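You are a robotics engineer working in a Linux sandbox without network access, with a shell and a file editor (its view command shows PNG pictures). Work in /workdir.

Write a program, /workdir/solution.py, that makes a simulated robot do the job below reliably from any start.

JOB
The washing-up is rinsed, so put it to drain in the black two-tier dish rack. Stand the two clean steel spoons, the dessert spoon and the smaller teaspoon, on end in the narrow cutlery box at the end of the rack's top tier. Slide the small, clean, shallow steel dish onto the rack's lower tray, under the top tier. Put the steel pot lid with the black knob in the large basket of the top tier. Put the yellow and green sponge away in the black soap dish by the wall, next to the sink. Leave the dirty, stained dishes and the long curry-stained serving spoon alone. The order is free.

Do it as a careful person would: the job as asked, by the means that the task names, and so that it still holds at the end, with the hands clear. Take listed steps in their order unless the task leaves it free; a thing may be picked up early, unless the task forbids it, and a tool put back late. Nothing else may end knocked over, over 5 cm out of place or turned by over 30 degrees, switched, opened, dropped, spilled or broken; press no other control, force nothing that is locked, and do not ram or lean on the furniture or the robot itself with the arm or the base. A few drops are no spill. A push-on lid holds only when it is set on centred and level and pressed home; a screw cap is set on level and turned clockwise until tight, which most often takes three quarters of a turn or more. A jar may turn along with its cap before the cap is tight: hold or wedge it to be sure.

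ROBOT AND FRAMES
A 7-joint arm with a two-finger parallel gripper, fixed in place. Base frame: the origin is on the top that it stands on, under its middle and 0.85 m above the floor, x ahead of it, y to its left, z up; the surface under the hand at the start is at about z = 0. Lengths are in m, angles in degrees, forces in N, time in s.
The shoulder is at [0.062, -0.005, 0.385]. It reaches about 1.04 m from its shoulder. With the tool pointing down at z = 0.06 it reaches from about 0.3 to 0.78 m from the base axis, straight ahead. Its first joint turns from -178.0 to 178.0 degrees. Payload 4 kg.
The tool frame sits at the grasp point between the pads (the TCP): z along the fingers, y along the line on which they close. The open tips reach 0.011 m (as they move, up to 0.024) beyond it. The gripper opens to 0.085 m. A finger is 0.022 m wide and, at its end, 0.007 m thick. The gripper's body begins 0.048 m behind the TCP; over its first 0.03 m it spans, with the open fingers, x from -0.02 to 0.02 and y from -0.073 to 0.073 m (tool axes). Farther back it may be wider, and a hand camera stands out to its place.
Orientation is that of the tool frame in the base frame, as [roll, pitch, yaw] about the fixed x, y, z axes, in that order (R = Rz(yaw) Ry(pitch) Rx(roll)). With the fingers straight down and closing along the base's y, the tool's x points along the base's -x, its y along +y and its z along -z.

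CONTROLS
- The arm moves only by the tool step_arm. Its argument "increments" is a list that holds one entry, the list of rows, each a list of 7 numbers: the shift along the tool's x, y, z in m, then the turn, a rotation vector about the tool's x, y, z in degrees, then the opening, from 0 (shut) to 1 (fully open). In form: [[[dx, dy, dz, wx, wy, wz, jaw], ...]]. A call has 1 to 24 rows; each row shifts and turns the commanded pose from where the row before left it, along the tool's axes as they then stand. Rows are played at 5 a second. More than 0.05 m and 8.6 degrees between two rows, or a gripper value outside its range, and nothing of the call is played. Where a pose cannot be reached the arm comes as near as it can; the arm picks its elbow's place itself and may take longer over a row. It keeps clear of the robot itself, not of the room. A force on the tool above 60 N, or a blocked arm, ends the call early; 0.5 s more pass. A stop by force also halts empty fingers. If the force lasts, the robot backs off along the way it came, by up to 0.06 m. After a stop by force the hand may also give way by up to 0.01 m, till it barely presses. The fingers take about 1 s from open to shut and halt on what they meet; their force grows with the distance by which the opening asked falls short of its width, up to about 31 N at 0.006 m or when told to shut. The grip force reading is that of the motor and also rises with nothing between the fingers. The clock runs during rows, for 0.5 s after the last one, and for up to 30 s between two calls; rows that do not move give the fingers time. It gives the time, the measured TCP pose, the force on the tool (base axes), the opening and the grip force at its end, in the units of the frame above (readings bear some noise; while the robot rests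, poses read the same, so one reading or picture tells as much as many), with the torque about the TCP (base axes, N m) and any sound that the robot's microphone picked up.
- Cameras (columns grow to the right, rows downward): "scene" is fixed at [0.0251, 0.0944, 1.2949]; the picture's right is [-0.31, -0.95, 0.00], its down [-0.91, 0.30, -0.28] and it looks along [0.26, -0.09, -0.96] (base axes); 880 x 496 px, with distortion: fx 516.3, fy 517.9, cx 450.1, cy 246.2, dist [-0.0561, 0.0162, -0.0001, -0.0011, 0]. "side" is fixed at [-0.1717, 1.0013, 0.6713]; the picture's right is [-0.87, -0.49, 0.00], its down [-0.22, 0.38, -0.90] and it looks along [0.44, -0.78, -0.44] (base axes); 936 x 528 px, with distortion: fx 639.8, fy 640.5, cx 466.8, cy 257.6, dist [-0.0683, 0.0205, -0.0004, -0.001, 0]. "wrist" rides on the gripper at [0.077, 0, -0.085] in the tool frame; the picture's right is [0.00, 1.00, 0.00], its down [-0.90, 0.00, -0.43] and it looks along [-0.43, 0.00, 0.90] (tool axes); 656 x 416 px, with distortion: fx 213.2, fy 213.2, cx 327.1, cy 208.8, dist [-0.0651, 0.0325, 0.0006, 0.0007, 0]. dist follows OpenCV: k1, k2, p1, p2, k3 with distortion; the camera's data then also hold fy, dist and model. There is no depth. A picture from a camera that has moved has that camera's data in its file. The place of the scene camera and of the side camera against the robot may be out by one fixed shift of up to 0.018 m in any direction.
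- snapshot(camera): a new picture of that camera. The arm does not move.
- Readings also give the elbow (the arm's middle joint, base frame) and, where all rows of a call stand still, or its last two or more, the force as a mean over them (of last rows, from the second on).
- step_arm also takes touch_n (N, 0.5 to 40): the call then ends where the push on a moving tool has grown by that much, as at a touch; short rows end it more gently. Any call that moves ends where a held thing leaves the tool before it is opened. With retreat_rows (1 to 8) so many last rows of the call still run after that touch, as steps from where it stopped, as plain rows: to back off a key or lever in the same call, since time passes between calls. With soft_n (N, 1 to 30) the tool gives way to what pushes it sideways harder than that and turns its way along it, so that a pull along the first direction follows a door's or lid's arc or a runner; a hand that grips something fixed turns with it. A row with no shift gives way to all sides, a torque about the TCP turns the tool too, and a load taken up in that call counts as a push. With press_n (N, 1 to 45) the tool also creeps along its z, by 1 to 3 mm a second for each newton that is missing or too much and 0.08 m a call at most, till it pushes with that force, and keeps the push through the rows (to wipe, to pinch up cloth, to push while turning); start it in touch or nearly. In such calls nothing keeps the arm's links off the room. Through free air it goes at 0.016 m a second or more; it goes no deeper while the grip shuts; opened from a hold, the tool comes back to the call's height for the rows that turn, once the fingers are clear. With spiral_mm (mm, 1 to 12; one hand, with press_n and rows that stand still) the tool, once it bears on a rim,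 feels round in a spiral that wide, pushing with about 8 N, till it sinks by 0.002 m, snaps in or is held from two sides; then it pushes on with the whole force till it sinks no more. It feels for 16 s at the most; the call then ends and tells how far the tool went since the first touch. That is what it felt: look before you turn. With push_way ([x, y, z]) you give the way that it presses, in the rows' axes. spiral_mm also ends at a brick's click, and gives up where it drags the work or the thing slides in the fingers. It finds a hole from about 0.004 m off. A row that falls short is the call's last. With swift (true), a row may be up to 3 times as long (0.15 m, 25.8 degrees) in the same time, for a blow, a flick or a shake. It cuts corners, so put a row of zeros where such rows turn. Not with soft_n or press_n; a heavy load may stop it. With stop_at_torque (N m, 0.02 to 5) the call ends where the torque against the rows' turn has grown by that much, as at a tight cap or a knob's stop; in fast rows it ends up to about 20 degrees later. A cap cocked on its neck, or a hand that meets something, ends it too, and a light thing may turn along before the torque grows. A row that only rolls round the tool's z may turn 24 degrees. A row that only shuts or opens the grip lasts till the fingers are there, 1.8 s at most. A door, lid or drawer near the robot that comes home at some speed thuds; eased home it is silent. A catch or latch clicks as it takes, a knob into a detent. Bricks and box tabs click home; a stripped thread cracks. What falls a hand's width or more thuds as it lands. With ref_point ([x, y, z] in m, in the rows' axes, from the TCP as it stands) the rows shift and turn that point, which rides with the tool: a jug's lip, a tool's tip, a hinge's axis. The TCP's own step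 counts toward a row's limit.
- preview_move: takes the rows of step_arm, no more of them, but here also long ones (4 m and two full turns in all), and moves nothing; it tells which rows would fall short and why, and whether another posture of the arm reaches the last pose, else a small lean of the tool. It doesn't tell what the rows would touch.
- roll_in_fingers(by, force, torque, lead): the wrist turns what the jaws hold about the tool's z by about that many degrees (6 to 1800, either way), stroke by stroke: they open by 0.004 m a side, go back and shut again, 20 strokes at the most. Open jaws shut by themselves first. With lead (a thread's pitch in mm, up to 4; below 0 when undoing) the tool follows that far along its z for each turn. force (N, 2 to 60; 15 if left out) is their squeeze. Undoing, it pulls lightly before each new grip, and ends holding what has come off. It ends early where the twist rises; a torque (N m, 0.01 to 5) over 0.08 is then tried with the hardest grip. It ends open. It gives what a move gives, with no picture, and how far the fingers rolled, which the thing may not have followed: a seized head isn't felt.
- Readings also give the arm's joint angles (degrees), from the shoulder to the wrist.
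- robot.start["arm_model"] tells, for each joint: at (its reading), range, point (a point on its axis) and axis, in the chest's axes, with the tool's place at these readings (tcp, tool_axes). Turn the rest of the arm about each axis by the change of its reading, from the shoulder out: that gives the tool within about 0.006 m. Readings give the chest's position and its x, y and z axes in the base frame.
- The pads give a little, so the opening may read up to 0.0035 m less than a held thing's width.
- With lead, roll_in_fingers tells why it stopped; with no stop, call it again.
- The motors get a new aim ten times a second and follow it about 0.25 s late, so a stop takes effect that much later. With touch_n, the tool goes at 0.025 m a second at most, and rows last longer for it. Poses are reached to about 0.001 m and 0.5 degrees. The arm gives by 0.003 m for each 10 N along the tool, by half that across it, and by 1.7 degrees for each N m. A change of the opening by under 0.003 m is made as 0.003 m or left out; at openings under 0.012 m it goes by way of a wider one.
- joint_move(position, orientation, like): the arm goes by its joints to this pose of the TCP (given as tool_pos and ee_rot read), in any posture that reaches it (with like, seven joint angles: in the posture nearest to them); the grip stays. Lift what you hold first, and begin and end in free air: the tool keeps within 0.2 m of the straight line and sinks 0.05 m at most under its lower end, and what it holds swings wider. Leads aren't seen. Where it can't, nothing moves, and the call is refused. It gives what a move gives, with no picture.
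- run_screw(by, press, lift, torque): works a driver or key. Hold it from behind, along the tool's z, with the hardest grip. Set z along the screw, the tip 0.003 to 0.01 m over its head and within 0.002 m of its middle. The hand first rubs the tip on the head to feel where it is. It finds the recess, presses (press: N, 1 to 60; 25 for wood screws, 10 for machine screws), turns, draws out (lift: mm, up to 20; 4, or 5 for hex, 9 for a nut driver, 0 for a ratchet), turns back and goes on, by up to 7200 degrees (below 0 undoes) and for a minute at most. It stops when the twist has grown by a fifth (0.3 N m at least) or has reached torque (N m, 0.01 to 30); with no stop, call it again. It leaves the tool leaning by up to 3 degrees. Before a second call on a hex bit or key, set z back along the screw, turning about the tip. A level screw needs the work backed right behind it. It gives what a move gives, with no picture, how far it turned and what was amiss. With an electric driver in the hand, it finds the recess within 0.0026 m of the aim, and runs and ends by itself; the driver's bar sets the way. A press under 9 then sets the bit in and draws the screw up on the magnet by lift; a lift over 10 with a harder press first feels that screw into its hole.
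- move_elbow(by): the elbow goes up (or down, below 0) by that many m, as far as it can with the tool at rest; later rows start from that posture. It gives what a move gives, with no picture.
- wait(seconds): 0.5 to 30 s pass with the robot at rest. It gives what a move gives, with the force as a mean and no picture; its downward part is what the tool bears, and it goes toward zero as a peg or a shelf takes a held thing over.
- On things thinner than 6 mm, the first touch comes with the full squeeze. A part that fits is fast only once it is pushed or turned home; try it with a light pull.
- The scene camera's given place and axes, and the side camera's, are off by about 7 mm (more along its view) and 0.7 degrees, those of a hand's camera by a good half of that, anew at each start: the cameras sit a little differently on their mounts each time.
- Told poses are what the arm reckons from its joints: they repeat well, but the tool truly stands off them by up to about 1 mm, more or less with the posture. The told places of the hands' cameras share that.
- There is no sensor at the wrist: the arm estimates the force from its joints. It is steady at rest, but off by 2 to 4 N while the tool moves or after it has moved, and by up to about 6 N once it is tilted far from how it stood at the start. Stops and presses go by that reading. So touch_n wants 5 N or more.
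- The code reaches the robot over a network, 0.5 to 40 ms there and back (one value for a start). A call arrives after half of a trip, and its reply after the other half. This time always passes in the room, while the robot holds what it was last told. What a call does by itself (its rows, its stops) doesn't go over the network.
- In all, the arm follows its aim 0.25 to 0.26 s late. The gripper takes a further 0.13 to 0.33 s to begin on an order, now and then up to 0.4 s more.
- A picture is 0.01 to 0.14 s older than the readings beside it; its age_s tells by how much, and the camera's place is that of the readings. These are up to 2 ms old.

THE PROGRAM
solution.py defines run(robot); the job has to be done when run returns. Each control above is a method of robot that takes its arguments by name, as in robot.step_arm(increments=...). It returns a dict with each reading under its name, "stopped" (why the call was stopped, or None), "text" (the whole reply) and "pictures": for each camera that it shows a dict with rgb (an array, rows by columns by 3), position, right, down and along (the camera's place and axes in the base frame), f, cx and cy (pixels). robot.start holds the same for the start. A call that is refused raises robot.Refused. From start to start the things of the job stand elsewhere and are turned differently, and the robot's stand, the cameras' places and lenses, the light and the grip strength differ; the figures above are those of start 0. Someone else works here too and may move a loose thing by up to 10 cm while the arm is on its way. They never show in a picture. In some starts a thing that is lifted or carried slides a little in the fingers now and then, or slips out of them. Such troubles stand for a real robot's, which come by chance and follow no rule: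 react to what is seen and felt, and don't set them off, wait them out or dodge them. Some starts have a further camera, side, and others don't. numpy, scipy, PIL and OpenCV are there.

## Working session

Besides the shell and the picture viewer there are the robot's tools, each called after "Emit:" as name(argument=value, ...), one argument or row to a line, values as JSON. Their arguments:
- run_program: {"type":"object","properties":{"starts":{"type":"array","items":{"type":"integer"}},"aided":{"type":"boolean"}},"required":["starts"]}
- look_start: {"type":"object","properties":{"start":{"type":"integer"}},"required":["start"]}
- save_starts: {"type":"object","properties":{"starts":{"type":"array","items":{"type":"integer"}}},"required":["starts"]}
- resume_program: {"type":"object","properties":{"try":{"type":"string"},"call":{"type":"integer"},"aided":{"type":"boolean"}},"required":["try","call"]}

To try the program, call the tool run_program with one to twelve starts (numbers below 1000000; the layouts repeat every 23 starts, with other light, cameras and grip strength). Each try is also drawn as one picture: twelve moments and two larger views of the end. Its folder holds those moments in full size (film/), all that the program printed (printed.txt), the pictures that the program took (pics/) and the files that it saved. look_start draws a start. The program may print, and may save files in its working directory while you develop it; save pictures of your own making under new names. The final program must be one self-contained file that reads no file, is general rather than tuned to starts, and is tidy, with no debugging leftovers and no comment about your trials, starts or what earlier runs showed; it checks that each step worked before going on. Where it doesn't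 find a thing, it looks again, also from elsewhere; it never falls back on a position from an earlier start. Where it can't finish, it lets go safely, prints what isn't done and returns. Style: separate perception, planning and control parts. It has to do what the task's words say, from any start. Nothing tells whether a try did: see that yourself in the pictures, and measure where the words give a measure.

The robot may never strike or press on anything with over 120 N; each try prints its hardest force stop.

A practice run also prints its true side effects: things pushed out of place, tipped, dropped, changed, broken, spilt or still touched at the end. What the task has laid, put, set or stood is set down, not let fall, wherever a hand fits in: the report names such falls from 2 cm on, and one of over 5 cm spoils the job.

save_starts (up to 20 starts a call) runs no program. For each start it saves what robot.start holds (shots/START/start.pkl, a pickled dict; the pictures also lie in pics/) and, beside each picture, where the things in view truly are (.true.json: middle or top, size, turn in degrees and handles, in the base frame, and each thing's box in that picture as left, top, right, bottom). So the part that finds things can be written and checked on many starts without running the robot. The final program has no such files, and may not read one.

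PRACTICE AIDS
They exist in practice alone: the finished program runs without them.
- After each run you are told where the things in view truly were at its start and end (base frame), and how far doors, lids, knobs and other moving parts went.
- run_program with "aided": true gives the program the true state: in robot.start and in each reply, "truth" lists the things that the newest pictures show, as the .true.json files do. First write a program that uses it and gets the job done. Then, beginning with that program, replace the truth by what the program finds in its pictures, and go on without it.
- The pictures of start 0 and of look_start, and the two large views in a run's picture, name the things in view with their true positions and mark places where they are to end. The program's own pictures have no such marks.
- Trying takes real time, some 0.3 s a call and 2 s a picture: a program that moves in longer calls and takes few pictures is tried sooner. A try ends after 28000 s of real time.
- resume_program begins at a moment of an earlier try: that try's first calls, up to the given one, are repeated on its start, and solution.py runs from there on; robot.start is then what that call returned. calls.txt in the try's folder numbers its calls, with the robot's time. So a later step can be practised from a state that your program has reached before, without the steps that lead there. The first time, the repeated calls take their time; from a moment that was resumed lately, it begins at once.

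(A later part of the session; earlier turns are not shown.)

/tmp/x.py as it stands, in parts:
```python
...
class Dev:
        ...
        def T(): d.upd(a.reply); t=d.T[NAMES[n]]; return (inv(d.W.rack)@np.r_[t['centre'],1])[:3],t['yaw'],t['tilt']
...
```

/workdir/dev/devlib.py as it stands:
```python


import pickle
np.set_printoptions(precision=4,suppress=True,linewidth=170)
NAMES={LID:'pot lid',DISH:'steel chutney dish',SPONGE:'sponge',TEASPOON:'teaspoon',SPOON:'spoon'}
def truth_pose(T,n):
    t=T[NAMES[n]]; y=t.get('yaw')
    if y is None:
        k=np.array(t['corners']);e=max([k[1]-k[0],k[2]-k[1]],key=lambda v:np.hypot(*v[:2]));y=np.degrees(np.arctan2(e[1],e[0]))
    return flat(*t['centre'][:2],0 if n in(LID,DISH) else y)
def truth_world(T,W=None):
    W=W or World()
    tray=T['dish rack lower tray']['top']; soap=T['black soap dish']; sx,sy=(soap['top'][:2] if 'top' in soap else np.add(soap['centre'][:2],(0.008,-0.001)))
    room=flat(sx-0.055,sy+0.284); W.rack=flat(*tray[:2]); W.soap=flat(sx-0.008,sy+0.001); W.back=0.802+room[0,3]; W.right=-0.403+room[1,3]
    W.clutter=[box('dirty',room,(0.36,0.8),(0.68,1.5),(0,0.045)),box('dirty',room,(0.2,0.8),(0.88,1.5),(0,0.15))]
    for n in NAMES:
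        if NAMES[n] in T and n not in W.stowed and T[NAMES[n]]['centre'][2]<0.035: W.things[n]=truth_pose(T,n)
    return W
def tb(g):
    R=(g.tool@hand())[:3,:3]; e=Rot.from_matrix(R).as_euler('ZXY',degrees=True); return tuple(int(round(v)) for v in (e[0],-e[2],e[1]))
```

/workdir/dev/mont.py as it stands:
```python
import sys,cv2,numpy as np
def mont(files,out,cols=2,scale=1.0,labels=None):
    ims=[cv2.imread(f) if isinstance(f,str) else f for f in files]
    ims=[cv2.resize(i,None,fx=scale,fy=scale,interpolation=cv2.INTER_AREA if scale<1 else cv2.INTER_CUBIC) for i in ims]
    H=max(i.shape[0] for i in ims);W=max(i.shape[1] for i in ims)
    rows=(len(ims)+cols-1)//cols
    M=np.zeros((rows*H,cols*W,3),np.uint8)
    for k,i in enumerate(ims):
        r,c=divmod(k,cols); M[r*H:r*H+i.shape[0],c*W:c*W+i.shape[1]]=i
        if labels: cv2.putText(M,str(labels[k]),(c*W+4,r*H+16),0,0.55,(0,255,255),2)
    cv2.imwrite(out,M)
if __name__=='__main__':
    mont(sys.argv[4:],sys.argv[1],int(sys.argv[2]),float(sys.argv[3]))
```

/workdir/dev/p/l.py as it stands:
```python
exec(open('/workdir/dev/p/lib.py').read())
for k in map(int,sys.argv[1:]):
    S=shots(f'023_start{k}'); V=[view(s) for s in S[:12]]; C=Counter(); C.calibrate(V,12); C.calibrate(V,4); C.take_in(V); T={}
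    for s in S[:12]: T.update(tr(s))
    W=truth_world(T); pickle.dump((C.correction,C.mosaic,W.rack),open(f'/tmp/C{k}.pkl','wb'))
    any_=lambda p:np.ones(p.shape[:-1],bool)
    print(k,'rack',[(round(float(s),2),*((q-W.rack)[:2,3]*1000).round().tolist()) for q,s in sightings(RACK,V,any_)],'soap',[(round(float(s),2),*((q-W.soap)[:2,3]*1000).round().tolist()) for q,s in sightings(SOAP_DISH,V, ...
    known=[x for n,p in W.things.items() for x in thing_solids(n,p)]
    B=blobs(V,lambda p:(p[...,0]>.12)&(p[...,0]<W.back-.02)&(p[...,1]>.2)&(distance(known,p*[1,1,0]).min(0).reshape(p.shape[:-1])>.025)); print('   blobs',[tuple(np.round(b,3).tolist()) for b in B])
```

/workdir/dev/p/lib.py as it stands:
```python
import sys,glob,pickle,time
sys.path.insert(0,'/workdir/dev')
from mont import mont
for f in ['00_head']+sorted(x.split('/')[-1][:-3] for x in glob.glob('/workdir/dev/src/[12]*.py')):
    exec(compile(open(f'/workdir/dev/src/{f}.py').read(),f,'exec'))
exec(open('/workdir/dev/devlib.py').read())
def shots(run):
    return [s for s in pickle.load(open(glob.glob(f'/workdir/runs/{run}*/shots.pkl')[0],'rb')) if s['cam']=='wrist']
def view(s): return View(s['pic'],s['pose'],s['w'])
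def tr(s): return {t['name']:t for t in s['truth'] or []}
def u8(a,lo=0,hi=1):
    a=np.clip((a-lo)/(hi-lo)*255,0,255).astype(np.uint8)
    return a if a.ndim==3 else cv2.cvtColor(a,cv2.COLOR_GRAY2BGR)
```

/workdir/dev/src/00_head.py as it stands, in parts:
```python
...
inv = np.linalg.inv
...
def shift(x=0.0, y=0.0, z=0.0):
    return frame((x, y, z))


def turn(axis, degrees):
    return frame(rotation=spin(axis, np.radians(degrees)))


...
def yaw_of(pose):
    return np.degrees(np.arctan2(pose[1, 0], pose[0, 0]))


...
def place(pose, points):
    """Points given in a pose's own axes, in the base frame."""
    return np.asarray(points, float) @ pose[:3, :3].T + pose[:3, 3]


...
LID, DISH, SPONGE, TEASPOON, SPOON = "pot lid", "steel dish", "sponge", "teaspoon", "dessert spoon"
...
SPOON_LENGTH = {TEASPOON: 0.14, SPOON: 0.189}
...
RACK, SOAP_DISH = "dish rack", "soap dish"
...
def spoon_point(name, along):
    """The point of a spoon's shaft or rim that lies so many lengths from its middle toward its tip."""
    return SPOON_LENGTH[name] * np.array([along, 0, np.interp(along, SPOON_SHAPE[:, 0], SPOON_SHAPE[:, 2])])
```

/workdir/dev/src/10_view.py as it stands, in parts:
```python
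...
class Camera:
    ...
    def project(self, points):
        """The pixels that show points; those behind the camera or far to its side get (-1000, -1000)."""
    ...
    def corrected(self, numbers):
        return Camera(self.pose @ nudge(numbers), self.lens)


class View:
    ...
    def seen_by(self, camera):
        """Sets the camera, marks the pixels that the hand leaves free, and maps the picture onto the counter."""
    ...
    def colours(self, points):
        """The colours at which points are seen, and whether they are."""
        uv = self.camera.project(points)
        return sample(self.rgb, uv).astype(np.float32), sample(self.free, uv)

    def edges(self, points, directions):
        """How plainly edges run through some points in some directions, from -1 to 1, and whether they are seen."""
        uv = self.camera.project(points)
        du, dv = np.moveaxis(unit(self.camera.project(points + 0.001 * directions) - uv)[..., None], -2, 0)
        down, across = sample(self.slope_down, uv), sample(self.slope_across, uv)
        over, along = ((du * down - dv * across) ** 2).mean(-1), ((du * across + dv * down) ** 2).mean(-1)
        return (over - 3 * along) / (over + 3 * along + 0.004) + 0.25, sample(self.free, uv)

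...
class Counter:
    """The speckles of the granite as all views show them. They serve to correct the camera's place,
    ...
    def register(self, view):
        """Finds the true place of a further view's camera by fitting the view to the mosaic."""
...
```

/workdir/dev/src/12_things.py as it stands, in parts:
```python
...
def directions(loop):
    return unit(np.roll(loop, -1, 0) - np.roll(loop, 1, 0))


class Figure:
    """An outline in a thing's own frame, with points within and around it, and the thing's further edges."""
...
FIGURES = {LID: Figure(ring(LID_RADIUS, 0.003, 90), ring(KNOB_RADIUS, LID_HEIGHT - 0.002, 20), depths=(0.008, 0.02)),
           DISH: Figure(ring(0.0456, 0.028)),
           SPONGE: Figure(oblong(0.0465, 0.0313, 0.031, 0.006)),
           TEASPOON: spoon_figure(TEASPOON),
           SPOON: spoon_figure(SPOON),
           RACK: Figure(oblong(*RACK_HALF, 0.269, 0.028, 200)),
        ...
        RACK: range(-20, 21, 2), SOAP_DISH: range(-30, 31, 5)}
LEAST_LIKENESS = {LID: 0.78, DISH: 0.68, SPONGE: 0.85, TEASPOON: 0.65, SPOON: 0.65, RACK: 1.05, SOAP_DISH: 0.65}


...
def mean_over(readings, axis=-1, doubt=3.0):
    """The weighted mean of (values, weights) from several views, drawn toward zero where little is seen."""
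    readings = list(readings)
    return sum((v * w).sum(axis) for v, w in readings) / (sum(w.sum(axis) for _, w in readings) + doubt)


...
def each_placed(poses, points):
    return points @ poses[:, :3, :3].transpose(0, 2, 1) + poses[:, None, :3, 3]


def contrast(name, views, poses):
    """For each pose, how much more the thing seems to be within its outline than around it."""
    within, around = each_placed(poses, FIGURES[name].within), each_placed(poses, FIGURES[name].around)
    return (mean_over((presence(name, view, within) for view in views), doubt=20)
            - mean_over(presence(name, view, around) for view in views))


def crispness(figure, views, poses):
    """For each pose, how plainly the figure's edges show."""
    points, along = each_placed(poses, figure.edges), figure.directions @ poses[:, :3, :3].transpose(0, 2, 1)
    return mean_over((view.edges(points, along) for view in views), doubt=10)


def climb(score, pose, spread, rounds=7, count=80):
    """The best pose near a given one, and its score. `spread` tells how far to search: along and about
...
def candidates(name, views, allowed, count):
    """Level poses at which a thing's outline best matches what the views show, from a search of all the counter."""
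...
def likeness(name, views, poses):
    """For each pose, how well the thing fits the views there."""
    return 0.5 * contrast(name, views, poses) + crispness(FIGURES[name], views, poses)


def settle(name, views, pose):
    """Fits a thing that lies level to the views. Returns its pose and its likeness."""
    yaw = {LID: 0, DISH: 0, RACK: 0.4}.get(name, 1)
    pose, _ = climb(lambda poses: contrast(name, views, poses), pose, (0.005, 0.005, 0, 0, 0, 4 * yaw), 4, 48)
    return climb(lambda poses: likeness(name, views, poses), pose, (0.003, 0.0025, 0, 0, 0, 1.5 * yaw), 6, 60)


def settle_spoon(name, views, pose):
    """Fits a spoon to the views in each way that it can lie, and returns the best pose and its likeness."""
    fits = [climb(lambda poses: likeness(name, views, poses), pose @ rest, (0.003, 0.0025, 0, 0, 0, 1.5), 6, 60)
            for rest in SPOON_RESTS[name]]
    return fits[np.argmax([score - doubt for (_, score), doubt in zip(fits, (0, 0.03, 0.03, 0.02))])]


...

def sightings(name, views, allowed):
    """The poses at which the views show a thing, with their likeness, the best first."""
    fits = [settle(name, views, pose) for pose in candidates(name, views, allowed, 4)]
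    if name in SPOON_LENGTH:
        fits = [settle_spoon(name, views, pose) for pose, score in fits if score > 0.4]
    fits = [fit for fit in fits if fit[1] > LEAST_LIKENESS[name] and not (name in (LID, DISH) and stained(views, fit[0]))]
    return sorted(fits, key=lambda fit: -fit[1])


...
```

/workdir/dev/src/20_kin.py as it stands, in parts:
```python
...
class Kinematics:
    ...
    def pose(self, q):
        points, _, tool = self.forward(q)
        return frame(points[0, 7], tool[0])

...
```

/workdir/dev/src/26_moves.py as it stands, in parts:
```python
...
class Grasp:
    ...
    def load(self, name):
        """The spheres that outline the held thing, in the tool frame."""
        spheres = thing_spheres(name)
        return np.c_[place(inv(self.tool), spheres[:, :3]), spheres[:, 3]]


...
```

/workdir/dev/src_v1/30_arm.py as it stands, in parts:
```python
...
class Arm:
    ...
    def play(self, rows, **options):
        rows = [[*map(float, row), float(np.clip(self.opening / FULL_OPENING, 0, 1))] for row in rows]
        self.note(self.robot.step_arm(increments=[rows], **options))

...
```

```bash
cd /workdir; export OMP_NUM_THREADS=1 OPENBLAS_NUM_THREADS=1; python3 - <<'E'
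p='dev/src/12_things.py'; s=open(p).read()
s=s.replace('''def sightings(name, views, allowed):
    """The poses at which the views show a thing, with their likeness, the best first."""
    fits = [settle(name, views, pose) for pose in candidates(name, views, allowed, 4)]
    if name in SPOON_LENGTH:
        fits = [settle_spoon(name, views, pose) for pose, score in fits if score > 0.4]
''','''def best_views(name, views, pose):
    """The few views that show the most of a thing from nearest."""
    def worth(view):
        seen = view.colours(place(pose, FIGURES[name].edges))[1].mean()
        return seen / np.linalg.norm(view.camera.pose[:3, 3] - pose[:3, 3])

    return sorted(views, key=worth)[-(3 if name == SOAP_DISH else 5):]


def sightings(name, views, allowed):
    """The poses at which the views show a thing, with their likeness, the best first."""
    fits = [settle(name, best_views(name, views, pose), pose) for pose in candidates(name, views, allowed, 4)]
    if name in SPOON_LENGTH:
        fits = [settle_spoon(name, best_views(name, views, pose), pose) for pose, score in fits if score > 0.4]
''')
s+='''

def lies_at(name, view, pose, play=0.002):
    """Whether one view shows a thing at a pose, give or take some play."""
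    spread = (play, play, play / 3, 0, 0, 400 * play)
    return climb(lambda poses: crispness(FIGURES[name], [view], poses), pose, spread, 5, 60)[1] > LEAST_CRISPNESS[name]


def stands_at(name, view, pose):
    """Whether one view shows the end of a standing spoon's handle about where the pose has it."""
    foot, whole = shift(*spoon_point(name, 0.5)), FIGURES[name].edges
    handle = Figure(whole)
    top = whole[:, 0] < 0.04 - SPOON_LENGTH[name] / 2
    handle.edges, handle.directions = whole[top], handle.directions[top]
    return climb(lambda poses: crispness(handle, [view], poses @ inv(foot)), pose @ foot, (0.001, 0.003, 0.002, 3, 2, 2), 6, 120)[1]
'''
s=s.replace("RACK: 1.05, SOAP_DISH: 0.65}\n","RACK: 1.05, SOAP_DISH: 0.6}\nLEAST_CRISPNESS = {LID: 0.68, DISH: 0.5, SPONGE: 0.55, TEASPOON: 0.45, SPOON: 0.45}\n")
open(p,'w').write(s)
E
cat > dev/p/m.py <<'E'
exec(open('/workdir/dev/p/lib.py').read())
ims=[]
for k in range(1,7):
    S=shots(f'023_start{k}'); C=Counter(); C.correction,C.mosaic,rack=pickle.load(open(f'/tmp/C{k}.pkl','rb'))
    for i,s in enumerate(S):
        kind,_,n=s['tag'].partition(' ')
        if n not in SPOON_LENGTH: continue
        if kind=='at': rel=inv(s['pose'])@truth_pose(tr(s),n); rel[1,3]=0
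        if kind=='down': rest=s['pose']@rel
        if kind=='after' and rest[2,3]>.1:
            v=view(s); v.seen_by(v.told.corrected(C.correction))
            print(k,n,[round(float(stands_at(n,v,shift(dx,0,dz)@rest)),2) for dx,dz in ((0,0),(.025,0),(-.025,0),(.05,0),(0,.045))],tr(s).get(NAMES[n],{}).get('tilt'))
            im=cv2.cvtColor(v.rgb,cv2.COLOR_RGB2BGR)
            for u in v.camera.project(place(rest,FIGURES[n].edges[::3])): cv2.circle(im,(int(u[0]+.5),int(u[1]+.5)),0,(0,0,255),-1)
            ims.append(im[120:340,230:430])
mont(ims,'/tmp/m.png',5,1.6)
E
python3 dev/p/m.py; (python3 dev/p/l.py 1 2 3 > /tmp/a.txt 2>&1 & python3 dev/p/l.py 4 5 6  > /tmp/b.txt 2>&1; wait); grep rack /tmp/a.txt /tmp/b.txt
```

```text
1 teaspoon [0.52, 0.2, 0.14, 0.18, 0.11] 107
1 dessert spoon [0.75, 0.45, 0.41, 0.17, 0.18] 107
2 teaspoon [0.37, 0.19, 0.17, 0.15, 0.12] 73
2 dessert spoon [0.81, 0.18, 0.39, 0.25, 0.25] 107
3 dessert spoon [0.24, 0.06, 0.34, 0.23, 0.19] 67
4 teaspoon [0.42, 0.21, 0.16, 0.2, 0.09] 108
4 dessert spoon [0.83, 0.57, 0.58, 0.17, 0.17] 107
5 dessert spoon [0.81, 0.19, 0.46, 0.21, 0.24] 108
6 teaspoon [0.33, 0.19, 0.16, 0.16, 0.13] 108
6 dessert spoon [0.82, 0.14, 0.31, 0.2, 0.24] 107
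/tmp/a.txt:1 rack [(1.4, -0.0, -1.0)] soap [(1.07, -1.0, 2.0)] lid [1.23]
/tmp/a.txt:2 rack [(1.4, -0.0, -1.0)] soap [(0.8, -6.0, -1.0)] lid [1.0]
/tmp/a.txt:3 rack [(1.43, -0.0, 0.0)] soap [(0.7, -10.0, -2.0)] lid [1.18]
/tmp/b.txt:4 rack [(1.43, -0.0, 0.0)] soap [(0.97, -3.0, -0.0)] lid [1.05]
/tmp/b.txt:5 rack [(1.45, 1.0, 0.0)] soap [(0.76, -4.0, -2.0)] lid [1.13]
/tmp/b.txt:6 rack [(1.41, 1.0, -0.0)] soap [(1.13, -1.0, 1.0)] lid [1.05]
```

View /tmp/m.png

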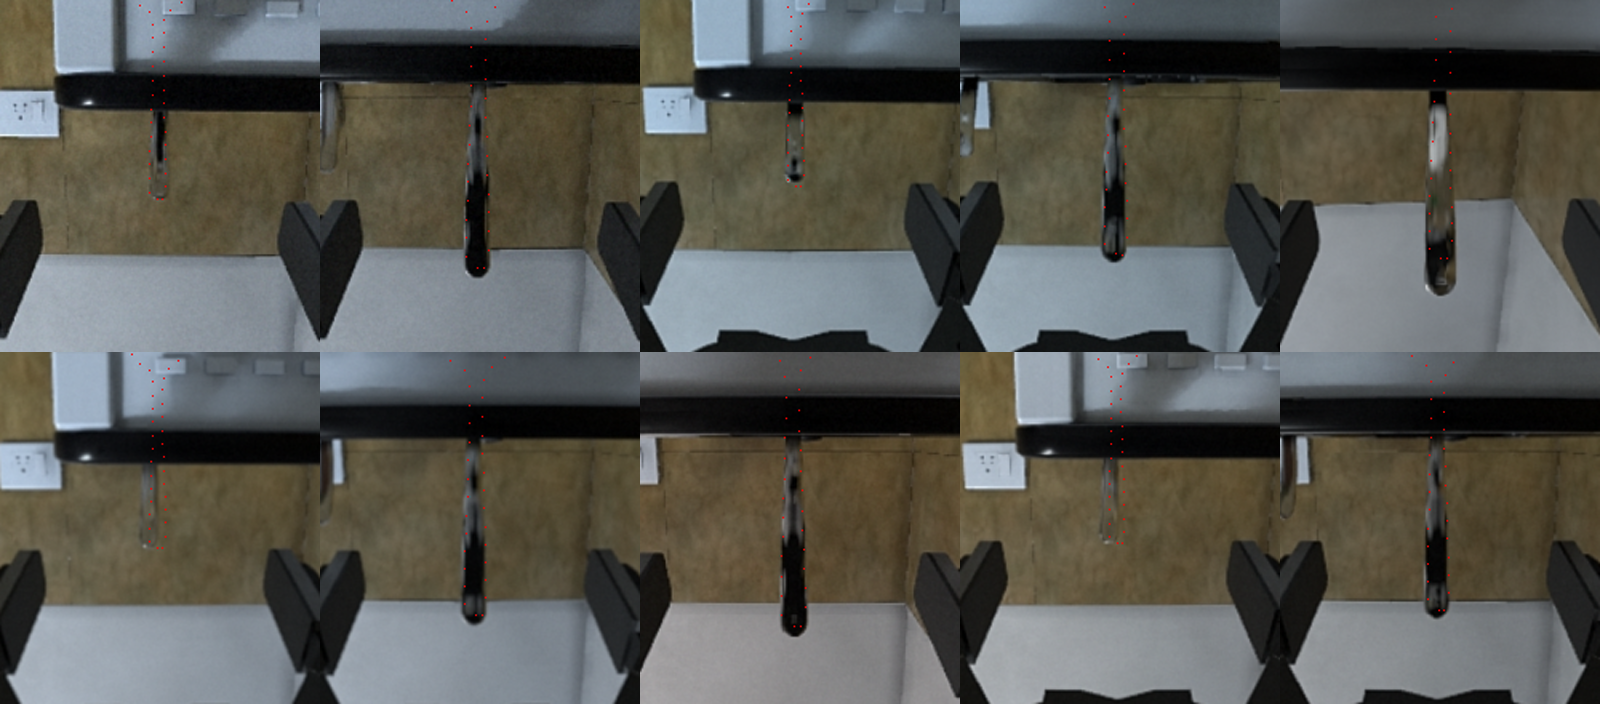

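```bash
cd /workdir; export OMP_NUM_THREADS=1 OPENBLAS_NUM_THREADS=1; python3 - <<'E'
p='dev/src/10_view.py'; s=open(p).read()
s=s.replace("def edges(self, points, directions):","def edges(self, points, directions, faint=0.06):").replace("(over + 3 * along + 0.004)","(over + 3 * along + faint ** 2)")
open(p,'w').write(s)
p='dev/src/12_things.py'; s=open(p).read()
a=s.index("def stands_at(")
s=s[:a]+'''def stands_at(name, view, pose):
    """Whether one view shows the end of a standing spoon's handle about where the pose has it."""
    figure, foot = FIGURES[name], spoon_point(name, 0.5)
    top = figure.edges[:, 0] < 0.04 - SPOON_LENGTH[name] / 2

    def score(poses):
        along = figure.directions[top] @ poses[:, :3, :3].transpose(0, 2, 1)
        return mean_over([view.edges(each_placed(poses, figure.edges[top] - foot), along, faint=FAINT)])

    return max(climb(score, pose @ shift(*foot) @ turn(Y, lean), (0.001, 0.002, 0.001, 2, 2, 1.5), 6, 120)[1]
               for lean in (-6, 0, 6))
'''
open(p,'w').write(s)
E
for f in 0.03 0.015; do sed "1a FAINT=$f" dev/p/m.py > /tmp/m2.py; python3 /tmp/m2.py; done
cat > dev/p/n.py <<'E'
exec(open('/workdir/dev/p/lib.py').read())
ims=[]
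for k in (2,3,5,6):
    S=shots(f'023_start{k}'); C=Counter(); C.correction,C.mosaic,rack=pickle.load(open(f'/tmp/C{k}.pkl','rb')); V=[C.register(view(s)) for s in S[:4]]; T={}
    for s in S[:12]: T.update(tr(s))
    W=truth_world(T); p=sightings(SOAP_DISH,V,lambda p:p[...,0]<1)[0]; print(p[1],(p[0]-W.soap)[:2,3],yaw_of(p[0]),likeness(SOAP_DISH,V[2:],W.soap[None]),T['black soap dish'].get('yaw'))
    v=V[3]; im=cv2.cvtColor(((v.rgb/255.)**.6*255).astype(np.uint8),cv2.COLOR_RGB2BGR); im=cv2.resize(im,None,fx=2,fy=2)
    for P,c in ((p[0],(0,0,255)),(W.soap,(0,255,0))):
        for u in v.camera.project(place(P,FIGURES[SOAP_DISH].edges)): cv2.circle(im,(int(2*u[0]+1),int(2*u[1]+1)),1,c,-1)
    u=v.camera.project(W.soap[:3,3]).astype(int)*2; ims.append(im[max(u[1]-220,0):u[1]+220,max(u[0]-220,0):u[0]+220])
mont(ims,'/tmp/m.png',4,1)
E
python3 dev/p/n.py
```

```text
1 teaspoon [0.75, 0.28, 0.17, 0.2, 0.16] 107
1 dessert spoon [0.96, 0.48, 0.56, 0.43, 0.94] 107
2 teaspoon [0.6, 0.27, 0.2, 0.24, 0.19] 73
2 dessert spoon [1.04, 0.27, 0.51, 0.38, 0.37] 107
3 dessert spoon [0.92, 0.36, 0.53, 0.31, 0.47] 67
4 teaspoon [0.63, 0.25, 0.19, 0.28, 0.24] 108
4 dessert spoon [1.05, 0.24, 0.47, 0.41, 0.29] 107
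5 dessert spoon [1.02, 0.6, 0.46, 0.51, 0.33] 108
6 teaspoon [0.53, 0.26, 0.19, 0.24, 0.3] 108
6 dessert spoon [1.04, 0.26, 0.53, 0.31, 0.42] 107
1 teaspoon [0.8, 0.3, 0.12, 0.19, 0.19] 107
1 dessert spoon [0.98, 0.12, 0.62, 0.45, 0.92] 107
2 teaspoon [0.56, 0.3, 0.17, 0.21, 0.21] 73
2 dessert spoon [1.05, 0.3, 0.47, 0.41, 0.36] 107
3 dessert spoon [1.02, 0.38, 0.54, 0.38, 0.3] 67
4 teaspoon [0.7, 0.3, 0.28, 0.33, 0.19] 108
4 dessert spoon [1.05, 0.75, 0.27, 0.55, 0.29] 107
5 dessert spoon [1.02, 0.58, 0.54, 0.57, 0.24] 108
6 teaspoon [0.62, 0.31, 0.2, 0.27, 0.29] 108
6 dessert spoon [1.05, 0.17, 0.51, 0.37, 0.4] 107
0.8099321809827474 [-0.0055 -0.0015] 3.4610226173174943 [1.0133] 180.0
0.7145869847250381 [-0.0084 -0.0017] 5.075032123557957 [0.9819] 180.0
0.749108585778052 [-0.0045 -0.0016] 3.5340658239029414 [0.9736] 180.0
1.1373146759664066 [-0.001   0.0011] 0.2980023310222976 [1.1451] 180.0
```

View /tmp/m.png

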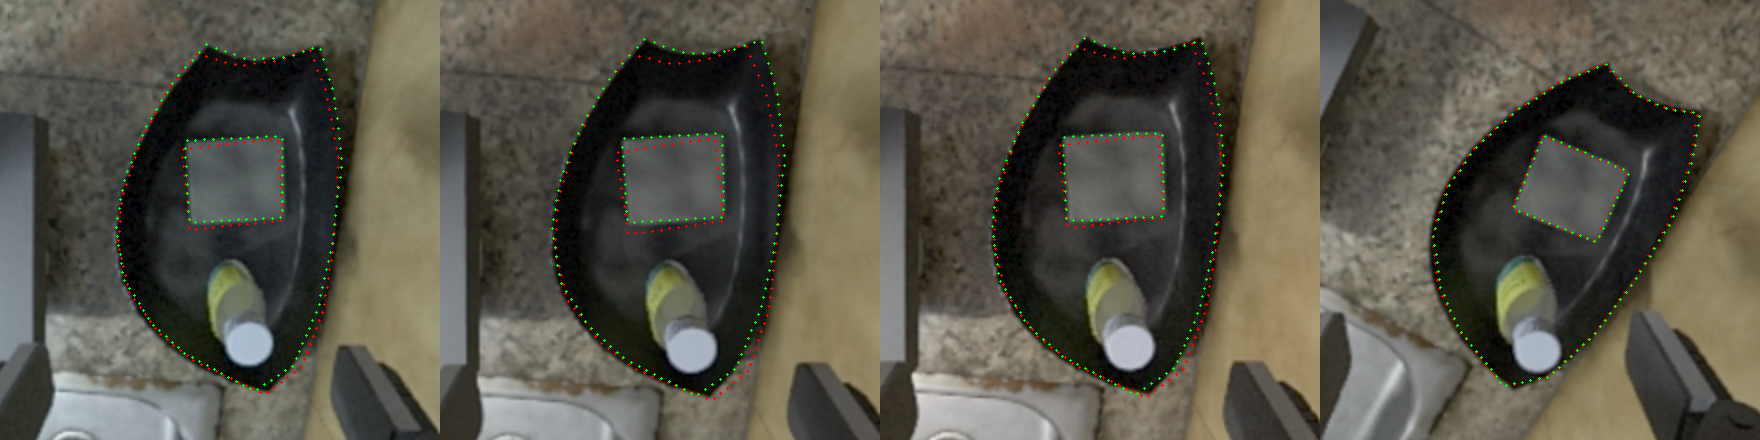

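```bash
cd /workdir; export OMP_NUM_THREADS=1 OPENBLAS_NUM_THREADS=1; python3 - <<'E'
p='dev/src/12_things.py'; s=open(p).read()
a=s.index("    pose, _ = climb(lambda poses: contrast(name, views, poses), pose, (0.005"); b=s.index("def settle_spoon")
s=s[:a]+'''    nearer, _ = climb(lambda poses: contrast(name, views, poses), pose, (0.005, 0.005, 0, 0, 0, 4 * yaw), 4, 48)
    fits = [climb(lambda poses: likeness(name, views, poses), first, (wide, wide, 0, 0, 0, 550 * wide * yaw), 7, 72)
            for first, wide in ((nearer, 0.003), (pose, 0.005))]
    return max(fits, key=lambda fit: fit[1])


'''+s[b:]
s=s.replace("faint=FAINT","faint=0.03")
s=s.replace('''    return max(climb(score, pose @ shift(*foot) @ turn(Y, lean), (0.001, 0.002, 0.001, 2, 2, 1.5), 6, 120)[1]
               for lean in (-6, 0, 6))''','''    fits = (climb(score, pose @ shift(*foot) @ turn(Y, lean), (0.001, 0.002, 0.001, 2, 2, 1.5), 6, 120) for lean in (0, -6, 6))
    return any(fit > (0.42 if name == TEASPOON else 0.65) for _, fit in fits)''')
s=s.replace("return sorted(views, key=worth)[-(3 if name == SOAP_DISH else 5):]","return sorted(views, key=worth)[-4:]")
open(p,'w').write(s)
E
(python3 dev/p/l.py 1 2 3 > /tmp/a.txt 2>&1 & python3 dev/p/l.py 4 5 6  > /tmp/b.txt 2>&1; wait); grep rack /tmp/a.txt /tmp/b.txt; cat dev/devcls.py | head -50; cat dev/fake.py
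```

```text
/tmp/a.txt:1 rack [(1.4, -0.0, -1.0)] soap [(1.06, -1.0, 2.0)] lid [1.23]
/tmp/a.txt:2 rack [(1.41, -0.0, -1.0)] soap [(0.95, -2.0, -1.0), (0.95, -2.0, -1.0)] lid [1.17]
/tmp/a.txt:3 rack [(1.43, -0.0, 0.0)] soap [(1.02, -2.0, 0.0), (0.95, -2.0, -1.0)] lid [1.22]
/tmp/b.txt:4 rack [(1.43, -0.0, 0.0)] soap [(1.04, -1.0, 1.0), (1.03, -2.0, 0.0)] lid [1.0]
/tmp/b.txt:5 rack [(1.45, 1.0, -0.0)] soap [(0.91, -0.0, -1.0), (0.82, 0.0, -2.0)] lid [1.18]
/tmp/b.txt:6 rack [(1.41, 1.0, -0.0)] soap [(1.1, -1.0, 1.0)] lid [1.15]
GRIP_WIDTH = {LID: (0.015, 0.045), DISH: (0.0005, 0.015), SPONGE: (0.02, 0.06), TEASPOON: (0.0012, 0.015), SPOON: (0.002, 0.015)}
START0={'chest position': [0.0, 0.0002, 0.3847], 'arm_model': {'at': [18.51, 20.61, -20.95, 79.87, 7.33, 80.91, 140.65], 'range': [[-175.0, 175.0], [-126.0, 126.0], [-175.0, 175.0], [2.0, 145.0], [-175.0, 175.0], [-117.0, 117.0], [-175.0, 175.0]], 'point': [[0.06, 0.0, -0.1283], [0.0617, -0.0051, 0.0], [0.134, 0.0124, 0.1969], [0.2003, 0.0408, 0.3947], [0.3554, 0.1764, 0.3623], [0.4361, 0.2429, 0.3455], [0.4359, 0.2429, 0.178]], 'axis': [[0.0, 0.0, 1.0], [-0.3174, 0.9483, 0.0], [-0.3339, -0.1117, -0.936], [-0.6137, 0.7794, 0.1259], [-0.763, -0.6265, 0.159], [-0.6346, 0.7729, 0.0], [0.0008, 0.0007, 1.0]], 'slides': [False, False, False, False, False, False, False], 'tcp': [0.4358, 0.2428, 0.036], 'tool_axes': [[-1.0, -0.0007, 0.0008], [-0.0008, 1.0, -0.0007], [-0.0008, -0.0007, -1.0]]}}
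class Dev:
    def __init__(s,robot):
        s.r=robot; s.K=Kinematics(robot.start if 'arm_model' in robot.start else START0); s.P=Planner(s.K); s.a=Arm(robot,s.P); s.shots=[]; s.T={}
        s.upd(robot.start); s.W=truth_world(s.T); s.P.solids=s.W.solids(); s.S=Strategy(s.P,s.W)
    def upd(s,o):
        for t in o.get('truth') or []: s.T[t['name']]=dict(t,at=o.get('time',-1))
    def sync(s): truth_world(s.T,s.W); s.P.solids=s.W.solids()
    def shot(s,cam='wrist',tag=''):
        o=s.r.snapshot(camera=cam); s.upd(o)
        s.shots.append(dict(pic=o['pictures'][cam],tag=tag,cam=cam,pose=s.a.pose.copy(),truth=o.get('truth'),w=s.a.width)); return o
    QUIET=False
    def say(s,tag,n=None):
        if s.QUIET: return
        o=s.a.reply; s.upd(o); x=''
        if n:
            t=s.T[NAMES[n]]; x=f"| {t['centre']} inhand {np.round(place(inv(s.a.pose),t['centre'])*1000).astype(int)} yaw {t.get('yaw')} tilt {t.get('tilt')}"+('' if t['at']>=o['time'] else ' OLD')
        print(f"{tag:9s} t{o['time']:.0f}",o['tool_pos'],'F',o['wrist_force'],'w',o['grip_width'],o['gripper_force'],(o['stopped'] or '')[:40],o.get('sound',''),x)
    def dump(s): pickle.dump(s.shots,open('shots.pkl','wb'))
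    def pick(s,n):
        a=s.a
        for k in range(3):
            s.sync(); g,st=s.S.plan(n,a.joints); pose=s.W.things[n]
            print(n,'grasp',tb(g),'stage' if st else '')
            hover,grip=pick_poses(n,pose,g)
            a.reach(hover,grip); s.shot('wrist','hover '+n); s.sync()
            if np.abs(s.W.things[n]-pose)[:3,3].max()<0.003: break
            print('MOVED',pose[:2,3],s.W.things[n][:2,3])
        a.opening=g.opening
        if n in SPOON_LENGTH:
            a.glide(raised(grip,0.008),touch=6); a.glide(raised(grip,-0.006),step=0.002,touch=5); s.say('touch')
            print('   touch dz',(a.pose[2,3]-grip[2,3]).round(4))
        else: a.glide(grip,touch=6)
        s.say('at',n); a.set_opening(g.closed,2); s.say('shut',n)
        del s.W.things[n]; s.P.solids=s.W.solids(); a.load=g.load(n)
        a.glide(hover,step=0.015); s.shot('wrist','held '+n); s.say('lifted',n)
        print('   width',a.width,a.stopped); return g,st
    def put(s,n,g,b):
        a=s.a; poses=berth_poses(b,g); rest=poses[-2]
        r=inv(s.W.rack)@b.way[-1]; print('   berth',r[:3,3],'tool z',rest[:3,2].round(2))
        a.reach(*poses); s.say('above',n)
        ok=a.glide(*poses[1:-2],raised(rest,0.006),touch=6); s.say('near',n)
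        if ok: a.glide(raised(rest,-0.01),step=0.002,touch=5); s.say('touch',n)
        print('   dz',(a.pose[2,3]-rest[2,3]).round(4)); a.glide(raised(a.pose,0.001))
        s.shot('wrist','down '+n)
        a.set_opening(g.opening,3); a.load=Load(); s.say('open',n)
        a.glide(a.aim@shift(z=-0.045),step=0.01); s.say('back',n)
        if n==DISH: a.glide(poses[0],step=0.01)
        s.shot('wrist','after '+n); s.say('after',n)
"""kinematic stand-in for the robot: dry runs of planning code"""
import pickle,json,numpy as np,sys,time
from scipy.spatial.transform import Rotation as Rot
class Fake:
    class Refused(Exception): pass
    def __init__(s,i,M):
        s.M=M; s.start=pickle.load(open(f'/workdir/shots/{i}/start.pkl','rb')); T={}
        for c in s.start['pictures']:
            for t in json.load(open(f'/workdir/shots/{i}/pics/000_{c}.true.json'))['things']: T[t['name']]=t
        s.start['truth']=list(T.values()); s.K=M['Kinematics'](s.start); s.q=np.radians(s.start['joint angles']); s.w=0.085; s.t=0; s.verbose=True
    def rep(s):
        p=s.K.pose(s.q)
        return dict(tool_pos=list(np.round(p[:3,3],4)),ee_rot=list(np.round(Rot.from_matrix(p[:3,:3]).as_euler('xyz',degrees=True),2)),grip_width=s.w,gripper_force=0,wrist_force=[0,0,0],torque=[0,0,0],stopped=None,time=round(s.t,1),truth=s.start['truth'],**{'joint angles':list(np.degrees(s.q))})
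    def joint_move(s,position,orientation,like):
        d=np.abs(np.array(like)-np.degrees(s.q)).max(); s.t+=0.9+d/20; s.q=np.radians(like)
        if s.verbose: print('   jm',np.round(position,2),np.round(like),'travel',round(d))
        return s.rep()
    def step_arm(s,increments,**k):
        p=s.K.pose(s.q)
        for r in increments[0]:
            p=p@s.M['frame'](r[:3],Rot.from_rotvec(r[3:6],degrees=True).as_matrix()); q,m=s.K.follow(s.q,p,4); s.q=q[0]; s.w=r[6]*0.085; s.t+=0.2
            if m[0]>0.002 or s.K.slack(s.q)<0: print('   !! short',m,np.degrees(s.q).round())
        s.t+=0.5; return s.rep()
    def snapshot(s,camera): return dict(s.rep(),pictures=s.start['pictures'])
if __name__=='__main__':
    import os; M={}; exec(compile(open('/workdir/solution.py').read(),'solution.py','exec'),M); os.chdir('/tmp')
    for i in sys.argv[1:]:
        t=time.time(); r=Fake(int(i),M); M['run'](r); print('start',i,'cpu',round(time.time()-t,1),'sim',round(r.t))
```

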